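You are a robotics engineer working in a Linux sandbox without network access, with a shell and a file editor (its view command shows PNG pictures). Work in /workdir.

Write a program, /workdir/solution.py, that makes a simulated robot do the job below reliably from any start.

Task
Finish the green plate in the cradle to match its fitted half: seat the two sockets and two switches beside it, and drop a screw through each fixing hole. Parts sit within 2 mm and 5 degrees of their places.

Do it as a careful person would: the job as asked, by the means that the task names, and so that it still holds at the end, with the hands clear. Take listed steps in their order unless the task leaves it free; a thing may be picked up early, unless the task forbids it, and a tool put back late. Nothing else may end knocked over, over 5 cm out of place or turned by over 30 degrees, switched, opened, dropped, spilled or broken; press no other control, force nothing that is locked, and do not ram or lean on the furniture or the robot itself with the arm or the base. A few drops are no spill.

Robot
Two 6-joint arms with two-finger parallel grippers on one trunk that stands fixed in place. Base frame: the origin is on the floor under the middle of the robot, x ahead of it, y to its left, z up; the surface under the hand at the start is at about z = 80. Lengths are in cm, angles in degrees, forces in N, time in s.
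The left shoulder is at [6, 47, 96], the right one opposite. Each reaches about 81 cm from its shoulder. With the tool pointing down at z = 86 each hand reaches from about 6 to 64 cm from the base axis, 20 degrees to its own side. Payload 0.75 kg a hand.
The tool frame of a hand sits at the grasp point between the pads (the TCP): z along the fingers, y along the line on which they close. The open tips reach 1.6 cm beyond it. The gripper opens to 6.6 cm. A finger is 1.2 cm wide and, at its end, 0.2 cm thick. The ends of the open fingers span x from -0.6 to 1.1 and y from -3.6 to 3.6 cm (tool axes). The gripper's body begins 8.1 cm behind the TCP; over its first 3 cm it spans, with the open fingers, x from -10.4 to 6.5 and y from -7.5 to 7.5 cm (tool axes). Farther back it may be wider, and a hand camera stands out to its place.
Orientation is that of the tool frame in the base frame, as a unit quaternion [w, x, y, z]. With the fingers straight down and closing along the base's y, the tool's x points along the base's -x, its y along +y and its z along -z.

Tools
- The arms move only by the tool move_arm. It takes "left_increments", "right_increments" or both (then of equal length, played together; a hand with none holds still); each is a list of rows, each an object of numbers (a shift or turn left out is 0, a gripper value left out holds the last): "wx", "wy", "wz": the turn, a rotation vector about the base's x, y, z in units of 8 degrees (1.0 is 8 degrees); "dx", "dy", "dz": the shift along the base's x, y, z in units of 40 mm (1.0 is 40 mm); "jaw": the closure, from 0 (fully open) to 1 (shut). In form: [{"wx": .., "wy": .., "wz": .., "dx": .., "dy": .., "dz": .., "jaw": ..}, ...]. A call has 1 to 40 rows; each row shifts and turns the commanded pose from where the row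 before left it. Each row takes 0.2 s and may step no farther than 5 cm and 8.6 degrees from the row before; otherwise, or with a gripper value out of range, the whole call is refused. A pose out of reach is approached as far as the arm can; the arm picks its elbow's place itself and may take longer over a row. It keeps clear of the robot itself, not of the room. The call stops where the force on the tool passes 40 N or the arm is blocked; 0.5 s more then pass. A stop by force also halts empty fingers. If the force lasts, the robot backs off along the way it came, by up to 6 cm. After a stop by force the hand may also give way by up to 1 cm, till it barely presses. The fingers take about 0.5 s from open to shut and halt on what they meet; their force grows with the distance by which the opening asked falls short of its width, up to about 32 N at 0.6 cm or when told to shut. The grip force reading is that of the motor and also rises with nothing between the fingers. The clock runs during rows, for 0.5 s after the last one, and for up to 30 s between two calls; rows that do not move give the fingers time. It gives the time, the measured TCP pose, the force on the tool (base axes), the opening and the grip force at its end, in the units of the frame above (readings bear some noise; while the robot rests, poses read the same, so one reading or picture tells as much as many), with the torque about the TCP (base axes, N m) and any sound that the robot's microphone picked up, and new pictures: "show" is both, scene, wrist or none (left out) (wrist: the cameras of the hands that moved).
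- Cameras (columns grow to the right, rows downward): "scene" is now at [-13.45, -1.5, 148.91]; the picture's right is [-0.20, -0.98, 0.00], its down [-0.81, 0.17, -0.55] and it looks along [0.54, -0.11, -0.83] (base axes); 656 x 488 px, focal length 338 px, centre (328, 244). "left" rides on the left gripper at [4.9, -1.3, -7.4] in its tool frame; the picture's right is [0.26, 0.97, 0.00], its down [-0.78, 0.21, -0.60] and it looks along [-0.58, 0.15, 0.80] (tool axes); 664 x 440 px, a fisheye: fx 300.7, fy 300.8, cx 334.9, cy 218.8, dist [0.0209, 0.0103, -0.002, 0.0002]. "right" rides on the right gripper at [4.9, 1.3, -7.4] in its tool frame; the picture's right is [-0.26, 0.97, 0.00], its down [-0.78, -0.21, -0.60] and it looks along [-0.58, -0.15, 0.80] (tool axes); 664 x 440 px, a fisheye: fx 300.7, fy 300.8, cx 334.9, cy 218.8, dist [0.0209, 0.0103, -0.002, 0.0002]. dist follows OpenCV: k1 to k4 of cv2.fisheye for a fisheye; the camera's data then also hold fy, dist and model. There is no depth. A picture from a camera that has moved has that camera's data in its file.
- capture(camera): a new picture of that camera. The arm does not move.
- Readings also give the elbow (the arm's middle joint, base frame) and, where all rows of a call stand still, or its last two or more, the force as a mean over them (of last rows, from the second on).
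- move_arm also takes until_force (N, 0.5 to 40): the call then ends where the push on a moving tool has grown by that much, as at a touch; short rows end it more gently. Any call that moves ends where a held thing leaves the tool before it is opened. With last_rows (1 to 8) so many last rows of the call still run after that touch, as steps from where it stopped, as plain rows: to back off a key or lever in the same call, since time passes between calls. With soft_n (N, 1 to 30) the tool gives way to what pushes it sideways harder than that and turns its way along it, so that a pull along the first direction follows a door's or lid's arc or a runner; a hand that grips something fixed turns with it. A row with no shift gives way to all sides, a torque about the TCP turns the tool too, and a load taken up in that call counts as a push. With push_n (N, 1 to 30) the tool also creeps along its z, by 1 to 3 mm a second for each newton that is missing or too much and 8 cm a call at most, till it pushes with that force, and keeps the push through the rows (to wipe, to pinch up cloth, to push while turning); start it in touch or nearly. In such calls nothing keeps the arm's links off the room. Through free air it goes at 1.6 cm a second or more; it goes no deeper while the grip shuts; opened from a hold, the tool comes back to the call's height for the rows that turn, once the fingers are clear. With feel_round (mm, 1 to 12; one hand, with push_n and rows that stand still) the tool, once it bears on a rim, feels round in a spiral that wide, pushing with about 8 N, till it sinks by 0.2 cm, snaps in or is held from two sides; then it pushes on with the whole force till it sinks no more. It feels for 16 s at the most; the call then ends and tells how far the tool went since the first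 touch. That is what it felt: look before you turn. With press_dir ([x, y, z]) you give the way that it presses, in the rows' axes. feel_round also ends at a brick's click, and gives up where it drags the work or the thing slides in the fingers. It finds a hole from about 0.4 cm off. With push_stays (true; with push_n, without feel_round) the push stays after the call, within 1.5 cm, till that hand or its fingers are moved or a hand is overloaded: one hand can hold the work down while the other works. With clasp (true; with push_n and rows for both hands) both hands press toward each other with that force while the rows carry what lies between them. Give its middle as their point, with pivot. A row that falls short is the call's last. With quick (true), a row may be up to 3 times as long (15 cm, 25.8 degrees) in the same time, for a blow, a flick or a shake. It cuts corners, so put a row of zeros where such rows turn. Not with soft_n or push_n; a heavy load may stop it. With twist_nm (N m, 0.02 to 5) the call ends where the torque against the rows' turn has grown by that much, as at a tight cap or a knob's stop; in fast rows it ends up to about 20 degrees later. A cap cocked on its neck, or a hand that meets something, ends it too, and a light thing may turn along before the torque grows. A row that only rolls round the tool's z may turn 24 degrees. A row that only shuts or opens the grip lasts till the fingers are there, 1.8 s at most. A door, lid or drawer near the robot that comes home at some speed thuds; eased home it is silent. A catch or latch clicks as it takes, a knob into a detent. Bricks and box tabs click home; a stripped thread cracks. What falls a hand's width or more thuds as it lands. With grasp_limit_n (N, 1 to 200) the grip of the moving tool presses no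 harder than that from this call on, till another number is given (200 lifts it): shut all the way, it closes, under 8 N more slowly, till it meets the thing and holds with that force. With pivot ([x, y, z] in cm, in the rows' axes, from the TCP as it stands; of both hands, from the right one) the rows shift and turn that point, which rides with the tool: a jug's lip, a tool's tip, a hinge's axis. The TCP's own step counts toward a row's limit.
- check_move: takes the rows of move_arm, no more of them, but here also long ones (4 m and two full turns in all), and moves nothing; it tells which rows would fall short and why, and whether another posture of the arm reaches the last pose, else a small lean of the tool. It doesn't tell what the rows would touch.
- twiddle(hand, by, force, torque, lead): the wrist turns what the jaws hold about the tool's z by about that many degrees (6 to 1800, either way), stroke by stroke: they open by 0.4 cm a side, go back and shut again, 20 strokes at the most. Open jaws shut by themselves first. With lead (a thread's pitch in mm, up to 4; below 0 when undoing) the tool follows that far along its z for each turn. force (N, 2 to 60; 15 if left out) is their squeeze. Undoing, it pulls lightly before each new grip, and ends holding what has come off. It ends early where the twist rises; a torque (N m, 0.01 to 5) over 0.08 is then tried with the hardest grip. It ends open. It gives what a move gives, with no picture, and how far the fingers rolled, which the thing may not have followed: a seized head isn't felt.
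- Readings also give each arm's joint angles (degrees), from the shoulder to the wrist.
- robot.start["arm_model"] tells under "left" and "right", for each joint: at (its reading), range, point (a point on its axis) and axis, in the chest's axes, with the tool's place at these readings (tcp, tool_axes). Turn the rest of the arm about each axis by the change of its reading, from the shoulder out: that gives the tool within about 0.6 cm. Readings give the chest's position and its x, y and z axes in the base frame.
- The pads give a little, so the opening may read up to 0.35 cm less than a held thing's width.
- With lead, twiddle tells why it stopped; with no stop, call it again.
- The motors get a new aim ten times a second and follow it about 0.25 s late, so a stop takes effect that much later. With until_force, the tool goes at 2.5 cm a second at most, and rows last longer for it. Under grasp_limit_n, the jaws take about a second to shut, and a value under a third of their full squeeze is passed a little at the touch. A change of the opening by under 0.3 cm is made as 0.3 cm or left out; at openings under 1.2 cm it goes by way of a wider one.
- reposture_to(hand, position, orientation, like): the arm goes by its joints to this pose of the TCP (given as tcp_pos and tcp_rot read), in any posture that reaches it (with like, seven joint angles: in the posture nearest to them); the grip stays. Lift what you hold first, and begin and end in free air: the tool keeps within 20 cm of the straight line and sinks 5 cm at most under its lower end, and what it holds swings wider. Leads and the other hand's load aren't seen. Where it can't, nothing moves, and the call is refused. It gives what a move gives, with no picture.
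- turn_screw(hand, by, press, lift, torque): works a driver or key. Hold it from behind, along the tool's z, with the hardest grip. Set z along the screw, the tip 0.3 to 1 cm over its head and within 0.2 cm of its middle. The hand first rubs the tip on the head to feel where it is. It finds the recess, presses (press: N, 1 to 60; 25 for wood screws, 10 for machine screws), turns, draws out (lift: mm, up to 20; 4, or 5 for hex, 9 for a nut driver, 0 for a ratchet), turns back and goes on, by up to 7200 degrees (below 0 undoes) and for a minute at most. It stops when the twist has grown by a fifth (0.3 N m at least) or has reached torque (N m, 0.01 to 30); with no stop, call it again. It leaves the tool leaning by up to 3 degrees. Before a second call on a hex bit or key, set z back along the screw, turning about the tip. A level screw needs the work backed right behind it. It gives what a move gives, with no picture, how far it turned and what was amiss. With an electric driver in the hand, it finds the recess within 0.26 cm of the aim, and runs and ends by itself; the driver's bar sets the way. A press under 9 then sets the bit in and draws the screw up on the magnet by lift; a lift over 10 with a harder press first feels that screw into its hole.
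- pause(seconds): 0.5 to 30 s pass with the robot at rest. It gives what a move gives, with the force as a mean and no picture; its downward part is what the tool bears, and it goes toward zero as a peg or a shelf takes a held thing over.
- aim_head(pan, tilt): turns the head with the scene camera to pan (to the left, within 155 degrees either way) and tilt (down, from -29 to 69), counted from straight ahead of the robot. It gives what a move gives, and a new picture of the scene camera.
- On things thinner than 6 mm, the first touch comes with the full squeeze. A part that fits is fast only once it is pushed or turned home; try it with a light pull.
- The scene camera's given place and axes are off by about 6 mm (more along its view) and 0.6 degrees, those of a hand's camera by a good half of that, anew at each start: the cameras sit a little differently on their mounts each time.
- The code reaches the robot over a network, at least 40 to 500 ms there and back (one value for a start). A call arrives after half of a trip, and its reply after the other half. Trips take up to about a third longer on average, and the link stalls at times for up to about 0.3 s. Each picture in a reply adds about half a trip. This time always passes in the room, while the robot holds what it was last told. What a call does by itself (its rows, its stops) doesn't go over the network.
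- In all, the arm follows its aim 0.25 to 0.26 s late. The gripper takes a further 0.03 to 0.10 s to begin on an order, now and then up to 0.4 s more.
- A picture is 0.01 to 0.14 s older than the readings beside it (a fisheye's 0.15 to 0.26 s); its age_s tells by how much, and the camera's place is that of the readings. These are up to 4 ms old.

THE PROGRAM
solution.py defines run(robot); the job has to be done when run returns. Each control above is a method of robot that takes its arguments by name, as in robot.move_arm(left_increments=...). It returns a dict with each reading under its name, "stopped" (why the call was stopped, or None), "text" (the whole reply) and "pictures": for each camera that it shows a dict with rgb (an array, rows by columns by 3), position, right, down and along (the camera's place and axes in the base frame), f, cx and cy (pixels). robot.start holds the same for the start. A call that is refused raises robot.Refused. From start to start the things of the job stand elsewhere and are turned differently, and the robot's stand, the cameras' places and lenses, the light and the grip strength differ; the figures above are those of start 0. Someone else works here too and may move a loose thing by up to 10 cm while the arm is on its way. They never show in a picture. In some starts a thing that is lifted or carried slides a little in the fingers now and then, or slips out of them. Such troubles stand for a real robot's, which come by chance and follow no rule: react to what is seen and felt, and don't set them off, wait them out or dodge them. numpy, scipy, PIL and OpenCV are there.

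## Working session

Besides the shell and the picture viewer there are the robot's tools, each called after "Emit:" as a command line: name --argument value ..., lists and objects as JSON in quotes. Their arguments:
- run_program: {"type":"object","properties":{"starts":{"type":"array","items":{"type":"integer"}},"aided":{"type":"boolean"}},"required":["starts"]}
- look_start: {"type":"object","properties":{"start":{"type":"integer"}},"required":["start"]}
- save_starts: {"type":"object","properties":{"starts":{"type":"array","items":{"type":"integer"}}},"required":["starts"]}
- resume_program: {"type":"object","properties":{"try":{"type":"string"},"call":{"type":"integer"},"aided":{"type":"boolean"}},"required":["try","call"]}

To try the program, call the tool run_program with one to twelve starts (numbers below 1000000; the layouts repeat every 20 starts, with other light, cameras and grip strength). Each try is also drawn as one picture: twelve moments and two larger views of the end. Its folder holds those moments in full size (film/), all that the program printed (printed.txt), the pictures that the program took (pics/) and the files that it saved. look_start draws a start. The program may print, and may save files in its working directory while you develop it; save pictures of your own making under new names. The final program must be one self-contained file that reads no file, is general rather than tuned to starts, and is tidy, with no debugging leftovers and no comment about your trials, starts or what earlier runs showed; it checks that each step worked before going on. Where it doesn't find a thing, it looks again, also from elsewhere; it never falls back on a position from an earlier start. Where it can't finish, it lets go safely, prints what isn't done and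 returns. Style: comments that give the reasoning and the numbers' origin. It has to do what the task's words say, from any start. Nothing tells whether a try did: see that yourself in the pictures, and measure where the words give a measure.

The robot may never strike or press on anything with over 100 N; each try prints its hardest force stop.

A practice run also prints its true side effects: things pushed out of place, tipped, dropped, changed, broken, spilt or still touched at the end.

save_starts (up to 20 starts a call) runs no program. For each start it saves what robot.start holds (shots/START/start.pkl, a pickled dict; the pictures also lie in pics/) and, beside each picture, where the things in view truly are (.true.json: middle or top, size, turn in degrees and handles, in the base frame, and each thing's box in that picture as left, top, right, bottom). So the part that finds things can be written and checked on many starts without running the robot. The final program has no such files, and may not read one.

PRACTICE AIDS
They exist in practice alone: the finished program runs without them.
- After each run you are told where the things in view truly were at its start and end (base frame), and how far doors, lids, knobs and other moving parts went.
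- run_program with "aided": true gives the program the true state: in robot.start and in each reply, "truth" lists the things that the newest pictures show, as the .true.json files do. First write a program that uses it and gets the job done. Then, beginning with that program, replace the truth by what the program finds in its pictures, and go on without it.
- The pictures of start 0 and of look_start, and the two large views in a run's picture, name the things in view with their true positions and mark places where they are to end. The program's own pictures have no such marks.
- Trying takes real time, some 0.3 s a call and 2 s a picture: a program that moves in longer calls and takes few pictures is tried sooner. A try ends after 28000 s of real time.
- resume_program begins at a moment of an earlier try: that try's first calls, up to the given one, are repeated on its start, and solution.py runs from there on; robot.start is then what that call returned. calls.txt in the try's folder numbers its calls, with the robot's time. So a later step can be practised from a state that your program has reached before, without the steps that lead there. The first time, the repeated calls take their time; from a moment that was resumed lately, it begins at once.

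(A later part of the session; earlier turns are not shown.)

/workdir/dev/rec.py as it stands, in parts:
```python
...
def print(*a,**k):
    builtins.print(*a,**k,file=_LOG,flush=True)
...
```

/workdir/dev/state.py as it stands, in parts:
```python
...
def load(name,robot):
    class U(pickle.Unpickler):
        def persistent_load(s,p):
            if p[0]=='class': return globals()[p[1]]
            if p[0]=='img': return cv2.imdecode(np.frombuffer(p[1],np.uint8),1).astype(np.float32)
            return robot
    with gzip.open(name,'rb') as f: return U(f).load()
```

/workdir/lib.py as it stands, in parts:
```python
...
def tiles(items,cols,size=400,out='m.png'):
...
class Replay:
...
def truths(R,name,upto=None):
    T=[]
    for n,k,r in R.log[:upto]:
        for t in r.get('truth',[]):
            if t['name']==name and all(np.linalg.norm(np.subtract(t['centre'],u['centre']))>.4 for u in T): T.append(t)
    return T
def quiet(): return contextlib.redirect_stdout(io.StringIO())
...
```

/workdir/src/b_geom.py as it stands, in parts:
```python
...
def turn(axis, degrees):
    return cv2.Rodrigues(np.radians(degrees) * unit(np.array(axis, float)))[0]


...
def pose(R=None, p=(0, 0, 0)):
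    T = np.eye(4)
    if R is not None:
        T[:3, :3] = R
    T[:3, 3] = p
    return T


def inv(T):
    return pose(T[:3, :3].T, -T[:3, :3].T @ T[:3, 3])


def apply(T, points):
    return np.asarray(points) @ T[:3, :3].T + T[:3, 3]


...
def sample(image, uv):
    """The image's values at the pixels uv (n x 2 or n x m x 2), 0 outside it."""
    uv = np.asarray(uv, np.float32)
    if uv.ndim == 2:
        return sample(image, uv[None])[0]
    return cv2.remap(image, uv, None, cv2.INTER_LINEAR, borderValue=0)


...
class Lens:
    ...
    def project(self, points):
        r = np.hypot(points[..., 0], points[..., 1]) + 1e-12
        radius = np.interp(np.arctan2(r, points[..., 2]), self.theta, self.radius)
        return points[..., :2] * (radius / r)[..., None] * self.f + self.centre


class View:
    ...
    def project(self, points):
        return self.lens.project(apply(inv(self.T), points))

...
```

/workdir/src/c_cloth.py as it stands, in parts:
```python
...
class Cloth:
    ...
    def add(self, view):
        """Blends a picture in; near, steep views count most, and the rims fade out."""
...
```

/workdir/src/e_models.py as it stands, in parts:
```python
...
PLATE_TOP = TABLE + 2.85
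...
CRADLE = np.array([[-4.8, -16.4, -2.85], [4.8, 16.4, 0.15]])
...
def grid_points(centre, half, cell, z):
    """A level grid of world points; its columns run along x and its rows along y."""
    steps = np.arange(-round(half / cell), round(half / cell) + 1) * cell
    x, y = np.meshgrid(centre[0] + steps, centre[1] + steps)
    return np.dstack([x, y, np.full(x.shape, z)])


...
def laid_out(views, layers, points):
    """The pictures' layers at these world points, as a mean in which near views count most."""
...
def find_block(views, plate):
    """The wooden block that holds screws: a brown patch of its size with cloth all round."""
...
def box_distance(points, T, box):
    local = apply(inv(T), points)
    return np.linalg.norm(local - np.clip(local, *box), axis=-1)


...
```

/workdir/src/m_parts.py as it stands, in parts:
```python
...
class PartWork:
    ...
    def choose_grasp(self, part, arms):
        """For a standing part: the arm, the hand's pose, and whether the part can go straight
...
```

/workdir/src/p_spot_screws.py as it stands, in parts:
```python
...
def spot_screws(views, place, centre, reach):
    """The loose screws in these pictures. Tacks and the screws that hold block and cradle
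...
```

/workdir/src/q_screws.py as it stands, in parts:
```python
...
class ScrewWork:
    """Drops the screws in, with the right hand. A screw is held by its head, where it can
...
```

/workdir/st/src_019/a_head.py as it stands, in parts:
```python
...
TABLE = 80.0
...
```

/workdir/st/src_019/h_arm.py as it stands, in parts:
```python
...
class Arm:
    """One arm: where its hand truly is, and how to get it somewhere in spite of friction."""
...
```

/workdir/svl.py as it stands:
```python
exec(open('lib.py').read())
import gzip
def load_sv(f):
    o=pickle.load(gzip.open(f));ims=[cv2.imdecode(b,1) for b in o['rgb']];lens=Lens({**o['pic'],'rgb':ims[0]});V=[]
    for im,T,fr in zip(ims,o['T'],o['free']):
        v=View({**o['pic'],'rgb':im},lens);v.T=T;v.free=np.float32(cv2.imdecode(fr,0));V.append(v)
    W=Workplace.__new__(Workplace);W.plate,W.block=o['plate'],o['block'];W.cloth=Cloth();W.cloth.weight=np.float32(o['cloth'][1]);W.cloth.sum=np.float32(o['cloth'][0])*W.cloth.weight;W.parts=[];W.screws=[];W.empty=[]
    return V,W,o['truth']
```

View /workdir/start0/pics/000_scene.png

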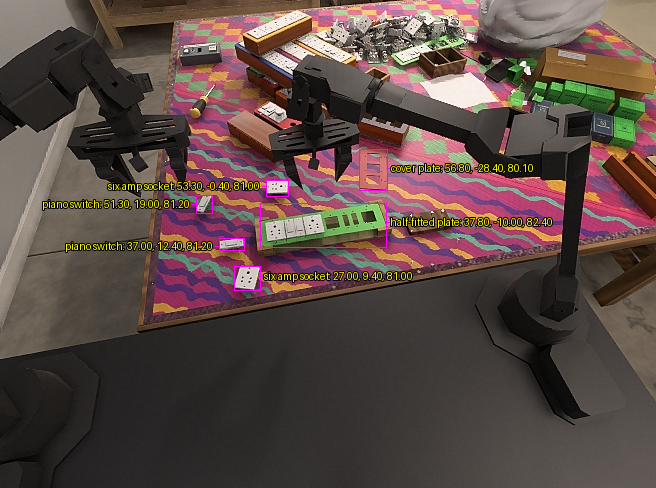

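```bash
cd /workdir && cat > t3.py <<'E'
exec(open('svl.py').read())
for f in sorted(glob.glob('st/sv_*.pkl')):
    V,W,T=load_sv(f)
    R=Replay('0%s_start%s'%(f.split('_')[1][1:],f.split('_')[2]))
    W.right=Arm(R,'right');W.left=Arm(R,'left');W.robot=R
    with quiet(): W.block=find_block(V,W.plate)
    t0=time.time()
    S=spot_screws(V,W,apply(W.plate,(-1,-21,0)),28);W.screws=list(S)
    print(f,len(S),'true',len([t for t in T if box_distance(t['at'],W.plate,CRADLE+[0*Z,5*Z])>0]),round(time.time()-t0),'s')
    SW=ScrewWork(W)
    for s in sorted(S,key=lambda screw: screw.lying - screw.head[2] / 10 - min(screw.score, 0.5) * 10):
        d=min(np.linalg.norm(t['at']-s.middle) for t in T)
        W.screws.remove(s)
        o=io.StringIO()
        try:
            with contextlib.redirect_stdout(o): SW.choose_grasp(s)
            g=o.getvalue().strip().split('cost')[1]
        except Trouble as e: g='NO ROOM'
        if d>.25 or s.lying or g=='NO ROOM' or float(g.split()[0])>40: print('   ',int(s.lying),round(s.score,2),apply(inv(W.plate),s.head).round(1),'err',round(d,2),g)
    for t in T:
        if box_distance(t['at'],W.plate,CRADLE+[0*Z,5*Z])>0 and min(np.linalg.norm(t['at']-s.middle) for s in S)>.25: print('    missed',apply(inv(W.plate),t['at']).round(1),t['tilt'])
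    del R
E
python3 t3.py
```

```text
st/sv_018_20_31.pkl 18 true 8 8 s
    1 0.43 [-15.3 -46.   -2.6] err 11.53  32 1.6 axis [0.97 0.   0.26] room 6.79
    1 0.43 [ 22.8 -24.2  -2.6] err 23.85  20 1.6 axis [ 1.   -0.    0.09] room 0.8
    1 0.42 [ 20.7 -25.8  -2.6] err 23.06  20 1.6 axis [ 1.   -0.    0.09] room 5.15
    1 0.42 [21.2  1.3 -2.6] err 31.19  152 1.6 axis [ 0.82 -0.    0.57] room 0.1
    1 0.41 [24.4  5.  -2.6] err 34.51 NO ROOM
    1 0.4 [22.8  1.3 -2.6] err 30.85  83 1.6 axis [ 0.91 -0.   -0.42] room 0.48
    1 0.38 [ 23.6 -20.   -2.6] err 25.91  32 1.6 axis [-1.    0.    0.09] room 8.71
    1 0.37 [25.   8.2 -2.6] err 37.13 NO ROOM
    1 0.37 [23.4  1.4 -2.6] err 32.97  44 1.6 axis [ 0.82 -0.    0.57] room 1.45
    1 0.37 [25.2  4.8 -2.6] err 35.06 NO ROOM
st/sv_018_21_31.pkl 21 true 8 6 s
    0 0.69 [ -5.9 -23.5  -1.2] err 0.33  99 1.6 axis [0.34 0.   0.94] room 0.05
    0 0.76 [-14.1 -31.   -1.3] err 0.15  45 1.6 axis [-0.17  0.    0.98] room 6.24
    1 0.64 [  1.4 -30.1  -2.6] err 0.06  64 1.25 axis [ 1.   -0.    0.09] room 0.51
    1 0.43 [-15.1 -43.7  -2.6] err 13.55  49 1.6 axis [ 1.   -0.   -0.09] room 0.7
    1 0.41 [24.9  6.6 -2.6] err 39.93  158 1.6 axis [-0.82  0.    0.57] room 0.03
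    1 0.41 [21.2  1.4 -2.6] err 33.61  137 1.6 axis [0.91 0.   0.42] room 0.12
    1 0.4 [24.4  5.2 -2.6] err 37.01 NO ROOM
    1 0.39 [23.3  3.1 -2.6] err 36.31  67 1.6 axis [ 0.82 -0.    0.57] room 0.54
    1 0.39 [ 22.2 -24.7  -2.6] err 20.09  28 1.6 axis [ 1.   -0.    0.09] room 0.55
    1 0.39 [22.8  1.3 -2.6] err 33.17  50 1.6 axis [ 0.97 -0.   -0.26] room 1.86
    1 0.38 [ 23.2 -20.4  -2.6] err 23.92  20 1.6 axis [ 1.   -0.    0.09] room 1.78
    1 0.38 [ 23.1 -24.   -2.6] err 21.1  20 1.6 axis [1.   0.   0.09] room 6.49
    1 0.37 [-16.3 -45.   -2.6] err 14.68  32 1.6 axis [-1.    0.    0.09] room 8.71
    1 0.37 [24.   6.9 -2.6] err 38.37 NO ROOM
    1 0.36 [25.2  5.  -2.6] err 37.49  79 1.6 axis [ 0.91 -0.   -0.42] room 2.91
    1 0.36 [ 26.4 -15.1  -2.6] err 28.24  33 1.6 axis [ 1.   -0.    0.09] room 7.02
    missed [ -6.2 -23.4  -2. ] 22
st/sv_018_22_31.pkl 21 true 8 7 s
    0 0.42 [-15.9 -29.3  -1.4] err 9.64  55 1.6 axis [-0.34  0.    0.94] room 3.91
    1 0.68 [  2.  -28.   -2.6] err 0.08  32 1.6 axis [-1.   -0.    0.09] room 1.33
    1 0.66 [  4.7 -23.3  -2.6] err 0.08  20 1.6 axis [ 1.   -0.    0.09] room 3.29
    1 0.44 [ 22.2 -24.7  -2.6] err 17.72  46 1.6 axis [1.   0.   0.09] room 0.42
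    1 0.44 [ 22.7 -24.2  -2.6] err 18.26  20 1.6 axis [ 1.   -0.    0.09] room 1.03
    1 0.42 [21.7  0.8 -2.6] err 30.94  189 1.6 axis [-0.82 -0.    0.57] room 0.08
    1 0.42 [24.   7.  -2.6] err 36.14 NO ROOM
    1 0.39 [25.1  5.1 -2.6] err 36.21 NO ROOM
    1 0.38 [ 23.6 -19.9  -2.6] err 20.77  20 1.6 axis [ 1.   -0.    0.09] room 3.57
    1 0.37 [-16.3 -45.   -2.6] err 20.16  32 1.6 axis [-1.    0.    0.09] room 8.71
    1 0.37 [21.1  1.4 -2.6] err 31.03  55 1.6 axis [-0.97 -0.    0.26] room 0.49
    1 0.37 [ 20.4 -26.   -2.6] err 17.26  20 1.6 axis [ 1.   -0.    0.09] room 8.71
    1 0.36 [ 26.4 -15.1  -2.6] err 24.06  33 1.6 axis [ 1.   -0.    0.09] room 7.02
    1 0.35 [23.4  3.3 -2.6] err 33.96  71 1.6 axis [ 0.97 -0.    0.26] room 0.45
    1 0.35 [24.   1.9 -2.6] err 31.71  50 1.6 axis [ 0.97 -0.   -0.26] room 6.14
st/sv_018_23_31.pkl 26 true 8 7 s
    1 0.45 [24.1  4.7 -2.6] err 34.59 NO ROOM
    1 0.45 [23.9  2.  -2.6] err 32.31 NO ROOM
    1 0.44 [ 26.4 -15.   -2.6] err 22.82 NO ROOM
    1 0.44 [21.8  1.  -2.6] err 31.71  188 1.6 axis [-0.82 -0.    0.57] room 0.09
    1 0.44 [23.   2.4 -2.6] err 32.1  82 1.6 axis [ 0.91 -0.   -0.42] room 0.58
    1 0.43 [24.4  5.3 -2.6] err 35.18 NO ROOM
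    1 0.43 [25.   4.5 -2.6] err 35.0 NO ROOM
    1 0.41 [ 23.5 -19.9  -2.6] err 18.63  44 1.6 axis [0.82 0.   0.57] room 1.65
    1 0.41 [24.7  6.6 -2.6] err 37.98 NO ROOM
    1 0.41 [21.2  1.5 -2.6] err 31.7  58 1.6 axis [0.82 0.   0.57] room 0.77
    1 0.41 [17.8 -0.8 -2.6] err 28.05  137 1.6 axis [-0.82  0.    0.57] room 0.08
    1 0.4 [18.6 -1.  -2.6] err 28.26  38 1.6 axis [ 0.91 -0.    0.42] room 1.51
    1 0.39 [17.4 -3.6 -2.6] err 24.14  116 1.6 axis [1.   0.   0.09] room 0.05
    1 0.39 [16.7 -3.6 -2.6] err 23.78  33 1.6 axis [ 1.   -0.    0.09] room 4.11
    1 0.37 [ 22.8 -24.1  -2.6] err 14.54  65 1.6 axis [ 0.97  0.   -0.26] room 0.64
    1 0.36 [-15.1 -46.   -2.6] err 14.89  20 1.6 axis [1.   0.   0.09] room 8.71
    1 0.36 [ 21.  -25.6  -2.6] err 13.79  38 1.6 axis [0.91 0.   0.42] room 4.64
    1 0.35 [24.   7.2 -2.6] err 36.76 NO ROOM
st/sv_019_40_31.pkl 15 true 8 7 s
    1 0.44 [-16.4 -45.   -2.6] err 11.53  52 1.6 axis [-1.    0.   -0.09] room 6.79
    1 0.43 [ 21.5 -25.4  -2.6] err 23.8  45 1.6 axis [ 1.   -0.    0.09] room 0.43
    1 0.41 [ 23.6 -20.   -2.6] err 25.91  32 1.6 axis [-1.    0.    0.09] room 3.75
    1 0.39 [ 20.6 -26.   -2.6] err 22.89  20 1.6 axis [ 1.   -0.    0.09] room 8.71
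    1 0.36 [24.4  5.2 -2.6] err 34.65  144 1.6 axis [-0.91  0.   -0.42] room 0.75
    1 0.36 [22.9  1.3 -2.6] err 30.94 NO ROOM
    1 0.35 [21.3  1.4 -2.6] err 31.3  44 1.6 axis [0.82 0.   0.57] room 0.71
st/sv_019_41_31.pkl 19 true 8 7 s
    0 0.8 [-14.1 -31.   -1.2] err 0.04  45 1.6 axis [-0.17  0.    0.98] room 4.08
    0 0.76 [ -5.9 -23.5  -1.2] err 0.32  111 1.6 axis [0.34 0.   0.94] room 0.04
    1 0.71 [  1.4 -30.1  -2.6] err 0.06  65 1.25 axis [ 1.   -0.    0.09] room 0.51
    1 0.45 [-16.4 -45.   -2.6] err 14.6  103 1.25 axis [-1.   -0.    0.09] room 0.33
    1 0.45 [ 21.9 -24.9  -2.6] err 21.16  27 1.6 axis [1.   0.   0.09] room 0.55
    1 0.43 [21.8  0.8 -2.6] err 33.59  156 1.6 axis [-0.82 -0.    0.57] room 0.04
    1 0.42 [24.   7.1 -2.6] err 38.55 NO ROOM
    1 0.42 [ 23.6 -20.   -2.6] err 24.41  20 1.6 axis [ 1.   -0.    0.09] room 3.53
    1 0.4 [21.3  1.4 -2.6] err 33.68  50 1.6 axis [-0.91  0.    0.42] room 0.6
    1 0.4 [25.1  5.1 -2.6] err 38.73 NO ROOM
    1 0.4 [-15.  -43.6  -2.6] err 13.48  45 1.6 axis [-1.   -0.    0.09] room 7.01
    1 0.39 [ 26.5 -15.2  -2.6] err 28.26  33 1.6 axis [ 1.   -0.    0.09] room 6.74
    1 0.36 [23.1  2.3 -2.6] err 34.11  50 1.6 axis [ 0.97 -0.   -0.26] room 6.14
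    1 0.36 [ 20.4 -26.   -2.6] err 19.47  20 1.6 axis [ 1.   -0.    0.09] room 8.71
    missed [ -6.2 -23.4  -2. ] 22
st/sv_019_45_31.pkl 26 true 8 7 s
    1 0.45 [22.9  1.4 -2.6] err 33.29  174 1.25 axis [ 1.    0.   -0.09] room 0.02
    1 0.45 [24.1  4.7 -2.6] err 36.44  234 1.25 axis [ 0.97 -0.   -0.26] room 0.03
    1 0.45 [24.8  6.8 -2.6] err 39.97  78 1.6 axis [-0.91  0.    0.42] room 0.57
    1 0.44 [24.3  5.2 -2.6] err 36.95 NO ROOM
    1 0.44 [-15.1 -43.7  -2.6] err 13.34  20 1.6 axis [ 1.   -0.    0.09] room 3.74
    1 0.42 [23.4  1.6 -2.6] err 33.84  144 1.25 axis [ 1.   -0.   -0.09] room 0.02
    1 0.42 [22.9  2.3 -2.6] err 33.95  33 1.6 axis [ 1.   -0.   -0.09] room 1.18
    1 0.4 [ 26.4 -15.1  -2.6] err 28.96  32 1.6 axis [ 0.97 -0.    0.26] room 3.07
    1 0.4 [ 22.3 -24.6  -2.6] err 20.17  27 1.6 axis [1.   0.   0.09] room 0.55
    1 0.39 [25.   4.5 -2.6] err 37.01  55 1.6 axis [ 0.97 -0.   -0.26] room 0.57
    1 0.39 [  7.5 -40.3  -2.6] err 0.15  20 1.6 axis [1.   0.   0.09] room 7.66
    1 0.39 [ 22.6 -24.3  -2.6] err 20.61  20 1.6 axis [ 1.   -0.    0.09] room 2.35
    1 0.38 [17.4 -3.6 -2.6] err 26.26  115 1.6 axis [1.   0.   0.09] room 0.05
    1 0.38 [25.1  5.  -2.6] err 37.44  49 1.6 axis [ 1.   -0.   -0.09] room 5.45
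    1 0.38 [ 23.3 -20.2  -2.6] err 25.58  20 1.6 axis [ 1.   -0.    0.09] room 8.32
    1 0.37 [17.7 -1.  -2.6] err 29.51  21 1.6 axis [1.   0.   0.09] room 0.59
    1 0.37 [17.5 -1.4 -2.6] err 29.09  20 1.6 axis [1.   0.   0.09] room 1.21
    1 0.36 [-16.5 -48.1  -2.6] err 17.75  20 1.6 axis [ 1.   -0.    0.09] room 8.71
    1 0.35 [16.7 -3.6 -2.6] err 25.8  20 1.6 axis [ 1.   -0.    0.09] room 6.29
st/sv_019_49_31.pkl 20 true 8 7 s
    1 0.5 [  1.1 -16.9  -2.6] err 0.08  200 1.25 axis [ 0.91 -0.   -0.42] room 0.02
    1 0.49 [ 22.7 -24.2  -2.6] err 17.88  20 1.6 axis [ 1.   -0.    0.09] room 2.29
    1 0.43 [21.4  1.4 -2.6] err 15.65  152 1.6 axis [-0.82  0.    0.57] room 0.07
    1 0.42 [21.8  0.9 -2.6] err 15.78  39 1.6 axis [-0.97 -0.    0.26] room 2.19
    1 0.4 [24.4  5.2 -2.6] err 18.74  176 1.6 axis [ 0.91 -0.   -0.42] room 0.05
    1 0.39 [ 23.3 -20.2  -2.6] err 21.12  20 1.6 axis [ 1.   -0.    0.09] room 8.23
    1 0.38 [24.1  7.5 -2.6] err 20.06  146 1.25 axis [-0.97 -0.   -0.26] room 0.2
    1 0.37 [25.   4.6 -2.6] err 19.03  65 1.6 axis [ 0.97 -0.   -0.26] room 1.36
    1 0.37 [17.4 -3.6 -2.6] err 9.41  131 1.6 axis [-1.   -0.    0.09] room 0.03
    1 0.37 [-16.3 -44.9  -2.6] err 14.43  32 1.6 axis [-1.    0.    0.09] room 8.71
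    1 0.37 [25.   6.8 -2.6] err 21.6  59 1.6 axis [-0.82  0.    0.57] room 4.49
    1 0.36 [16.6 -3.5 -2.6] err 8.75  20 1.6 axis [ 1.   -0.    0.09] room 6.07
    1 0.35 [-7.4  0.6 -2.6] err 14.01  20 1.6 axis [1.   0.   0.09] room 1.07
st/sv_019_51_31.pkl 27 true 8 7 s
    1 0.56 [  6.4 -21.1  -2.6] err 0.08  20 1.6 axis [ 1.   -0.    0.09] room 2.45
    1 0.48 [ 21.  -25.7  -2.6] err 16.44  27 1.6 axis [1.   0.   0.09] room 0.55
    1 0.46 [ 22.8 -24.2  -2.6] err 16.91  20 1.6 axis [ 1.   -0.    0.09] room 1.13
    1 0.46 [21.2  1.3 -2.6] err 28.24  137 1.6 axis [ 0.82 -0.    0.57] room 0.07
    1 0.46 [21.8  0.9 -2.6] err 28.23  40 1.6 axis [-0.97 -0.    0.26] room 0.6
    1 0.45 [21.4  0.7 -2.6] err 27.87  39 1.6 axis [-0.97 -0.    0.26] room 1.06
    1 0.44 [ 23.5 -20.1  -2.6] err 18.63  20 1.6 axis [1.   0.   0.09] room 3.56
    1 0.4 [ 20.3 -26.1  -2.6] err 15.96  20 1.6 axis [ 1.   -0.    0.09] room 8.71
    1 0.39 [24.5  5.2 -2.6] err 31.84  180 1.25 axis [ 0.97  0.   -0.26] room 0.03
    1 0.38 [25.   8.4 -2.6] err 34.75  146 1.25 axis [ 0.91 -0.   -0.42] room 0.23
    1 0.38 [-15.1 -43.6  -2.6] err 10.08  33 1.6 axis [ 1.   -0.    0.09] room 0.77
    1 0.38 [24.8  6.7 -2.6] err 34.82  72 1.6 axis [-0.82 -0.    0.57] room 0.65
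    1 0.38 [-15.2 -45.9  -2.6] err 11.3  20 1.6 axis [1.   0.   0.09] room 1.06
    1 0.38 [25.1  4.7 -2.6] err 31.79  156 1.6 axis [ 0.97 -0.   -0.26] room 0.05
    1 0.37 [16.7 -3.5 -2.6] err 20.51  119 1.6 axis [ 1.   -0.    0.09] room 0.07
    1 0.37 [17.4 -3.7 -2.6] err 20.78  20 1.6 axis [1.   0.   0.09] room 5.17
    1 0.37 [23.3  3.2 -2.6] err 31.11  93 1.25 axis [0.97 0.   0.26] room 0.35
    1 0.37 [24.2  2.1 -2.6] err 29.27  50 1.6 axis [ 0.97 -0.   -0.26] room 6.14
    1 0.36 [-16.5 -48.   -2.6] err 13.63  20 1.6 axis [1.   0.   0.09] room 8.71
    1 0.35 [ 26.5 -15.2  -2.6] err 21.83  33 1.6 axis [ 1.   -0.    0.09] room 7.02
st/sv_019_51_363.pkl 8 true 1 5 s
    1 0.54 [  6.3 -21.3  -2.6] err 0.24  41 1.6 axis [ 1.   -0.    0.09] room 0.46
    1 0.42 [  6.8 -21.2  -2.6] err 0.46  20 1.6 axis [ 1.   -0.    0.09] room 2.6
    1 0.39 [-15.3 -46.2  -2.6] err 32.41  20 1.6 axis [1.   0.   0.09] room 8.71
    1 0.38 [-7.3 -1.8 -2.6] err 5.81  20 1.6 axis [1.   0.   0.09] room 0.62
    1 0.37 [ 26.5 -15.2  -2.6] err 21.82  33 1.6 axis [ 1.   -0.    0.09] room 7.02
    1 0.37 [-7.4  0.5 -2.6] err 6.02  20 1.6 axis [1.   0.   0.09] room 1.16
    1 0.37 [24.   7.1 -2.6] err 23.59 NO ROOM
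    1 0.36 [17.4 -3.8 -2.6] err 15.46  20 1.6 axis [1.   0.   0.09] room 6.77
st/sv_019_51_408.pkl 7 true 1 5 s
    1 0.48 [  6.1 -24.1  -2.6] err 0.26  32 1.6 axis [-1.    0.    0.09] room 4.97
    1 0.42 [24.9  8.4 -2.6] err 24.34  147 1.25 axis [ 0.91 -0.   -0.42] room 0.22
    1 0.42 [ 21.  -25.7  -2.6] err 14.75  20 1.6 axis [ 1.   -0.    0.09] room 8.71
    1 0.41 [24.8  6.7 -2.6] err 25.01  59 1.6 axis [-0.82  0.    0.57] room 0.85
    1 0.4 [ 26.5 -15.1  -2.6] err 21.22  33 1.6 axis [ 1.   -0.    0.09] room 7.02
    1 0.38 [24.4  2.5 -2.6] err 21.91  129 1.25 axis [ 0.97 -0.   -0.26] room 0.13
    1 0.37 [23.3  3.1 -2.6] err 22.23  38 1.6 axis [ 0.91 -0.    0.42] room 4.64
    missed [  7.  -23.7  -2.7] 85
st/sv_019_52_31.pkl 21 true 8 6 s
    1 0.71 [  2.  -26.1  -2.6] err 0.03  28 1.25 axis [ 1.   -0.    0.09] room 0.61
    1 0.57 [  1.8 -32.4  -2.6] err 0.11  20 1.6 axis [1.   0.   0.09] room 0.64
    1 0.47 [18.6 -1.1 -2.6] err 28.39  181 1.6 axis [ 0.91 -0.    0.42] room 0.04
    1 0.46 [17.3 -3.6 -2.6] err 25.7  134 1.6 axis [ 0.97 -0.    0.26] room 0.04
    1 0.46 [23.9  2.  -2.6] err 32.96  106 1.6 axis [ 1.   -0.   -0.09] room 0.11
    1 0.45 [22.9  2.3 -2.6] err 32.17  101 1.6 axis [ 1.   -0.   -0.09] room 0.29
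    1 0.43 [ 23.6 -19.9  -2.6] err 21.26  45 1.6 axis [1.   0.   0.09] room 0.43
    1 0.42 [23.2  3.1 -2.6] err 34.3  105 1.6 axis [ 0.91 -0.    0.42] room 0.33
    1 0.41 [18.5  0.1 -2.6] err 27.42  27 1.6 axis [ 1.   -0.    0.09] room 0.55
    1 0.39 [ 22.7 -24.2  -2.6] err 17.9  20 1.6 axis [ 1.   -0.    0.09] room 2.21
    1 0.39 [17.2 -5.1 -2.6] err 25.09  20 1.6 axis [1.   0.   0.09] room 3.29
    1 0.39 [ 23.3 -20.3  -2.6] err 20.82  20 1.6 axis [ 1.   -0.    0.09] room 8.71
    1 0.38 [18.9  0.6 -2.6] err 27.99  20 1.6 axis [ 1.   -0.    0.09] room 4.12
    1 0.38 [24.9  4.4 -2.6] err 35.16  49 1.6 axis [ 1.   -0.   -0.09] room 5.89
    1 0.36 [-14.9 -15.9  -2.6] err 0.85  50 1.6 axis [-1.    0.   -0.09] room 3.44
st/sv_019_52_395.pkl 5 true 1 5 s
    1 0.61 [  1.8 -32.3  -2.6] err 0.1  20 1.6 axis [ 1.   -0.    0.09] room 0.7
    1 0.38 [17.4 -3.6 -2.6] err 15.57  118 1.6 axis [1.   0.   0.09] room 0.03
    1 0.37 [16.6 -3.4 -2.6] err 14.9  20 1.6 axis [ 1.   -0.    0.09] room 6.08
    1 0.36 [ 21.3 -25.4  -2.6] err 20.81  20 1.6 axis [1.   0.   0.09] room 8.71
    1 0.36 [ 26.4 -15.2  -2.6] err 24.91  33 1.6 axis [ 1.   -0.    0.09] room 7.02
```

```bash
cd /workdir && cat > t4.py <<'E'
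exec(open('lib.py').read())
seen=set()
for d in sorted(glob.glob('runs/0[12]*_start*/rec.pkl'),reverse=True):
    d=d.split('/')[1];k=int(d.split('start')[1])%20
    if k in seen or int(d[:3])<12: continue
    seen.add(k)
    f=open(f'runs/{d}/rec.pkl','rb');L=[]
    try:
        for i in range(32):
            x=pickle.load(f)
            if isinstance(x,list): L=x[:32];break
            L.append(x)
    except Exception: pass
    class R: log=L
    pt=truths(R,'half-fitted plate')[0];P=inv(pose(turn(Z,pt['yaw']+90),[*pt['centre'][:2],PLATE_TOP]))
    S=truths(R,'fixing screw')
    print(k,d,len(S),'plate',pt['centre'][:2],round(pt['yaw']+90),[(apply(P,s['centre']).round(1).tolist(),round(s['tilt'])) for s in S if s['tilt']>8])
E
python3 t4.py | sort -n
```

```text
0 019_start40 8 plate [37.8, -10.0] 0 []
1 019_start41 8 plate [37.8, -15.0] 0 [([-6.2, -23.4, -2.0], 22), ([2.0, -29.6, -2.6], 85)]
2 018_start22 8 plate [37.8, -20.0] 0 [([2.8, -28.0, -2.6], 85), ([3.9, -23.6, -2.6], 85)]
3 020_start43 8 plate [47.8, -25.0] 0 []
4 020_start44 8 plate [37.8, -20.0] 0 [([-14.7, -17.1, -2.6], 85), ([-7.0, -17.9, -2.6], 85)]
5 019_start45 8 plate [37.8, -25.0] 0 [([7.4, -39.4, -2.6], 85)]
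6 020_start46 8 plate [37.8, -25.0] 0 [([3.4, -21.5, -2.6], 85)]
8 020_start48 8 plate [47.8, -10.0] 0 [([2.9, -31.0, -2.6], 85), ([3.6, -34.4, -2.6], 84)]
9 019_start49 8 plate [37.8, -20.0] 0 [([0.8, -17.6, -2.6], 85)]
10 020_start50 8 plate [42.8, -15.0] 0 [([-11.3, -22.7, -2.6], 84), ([-3.1, -24.9, -1.2], 85), ([3.5, -35.1, -2.6], 85)]
11 019_start51 8 plate [37.8, -20.0] 0 [([5.6, -21.4, -2.6], 85)]
12 019_start52 8 plate [37.8, -25.0] 0 [([2.5, -32.3, -2.6], 85), ([2.0, -25.3, -2.6], 85)]
13 020_start53 8 plate [42.8, -20.0] 0 []
14 012_start34 8 plate [42.8, -10.0] 0 [([-7.3, -27.9, -2.6], 85), ([-7.3, -31.1, -2.6], 85)]
15 020_start55 8 plate [37.8, -30.0] 0 [([-7.4, -36.3, -2.6], 85)]
16 020_start56 8 plate [37.8, -10.0] 0 []
18 012_start38 8 plate [37.8, -15.0] 0 [([-9.8, -19.3, -2.6], 85), ([-11.9, -6.8, -2.6], 85)]
```

```bash
cd /workdir && cat > t5.py <<'E'
exec(open('svl.py').read())
I=[]
for f in ['018_21_31','018_22_31','019_45_31','019_49_31','019_51_31','019_51_408','019_52_31']:
    V,W,T=load_sv(f'st/sv_{f}.pkl')
    for t in T:
        if t['tilt']>60:
            c=t['at'];S=spot_screws(V,W,c,1.2)
            vs=sorted([v for v in V if sample(v.free,v.project(c[None]))[0]>.5],key=lambda v:np.linalg.norm(v.eye-c))[:4]
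            g=grid_points(c,1.5,.02,TABLE+.22)
            mk=[(s.head[:2]-c[:2]+1.5)/.02 for s in S[:1]]
            for v in vs[:3]: I.append((sample(v.rgb,v.project(g)),(75,75),75,f'{f} {np.linalg.norm(v.eye-c):.0f}'))
            I.append((255*laid_out(V,lambda v:[v.gleam],g)[...,0],(75,75),75,[round(float(s.score),2) for s in S],mk))
tiles(I,8,180)
E
python3 t5.py
```

```text
(no output)
```

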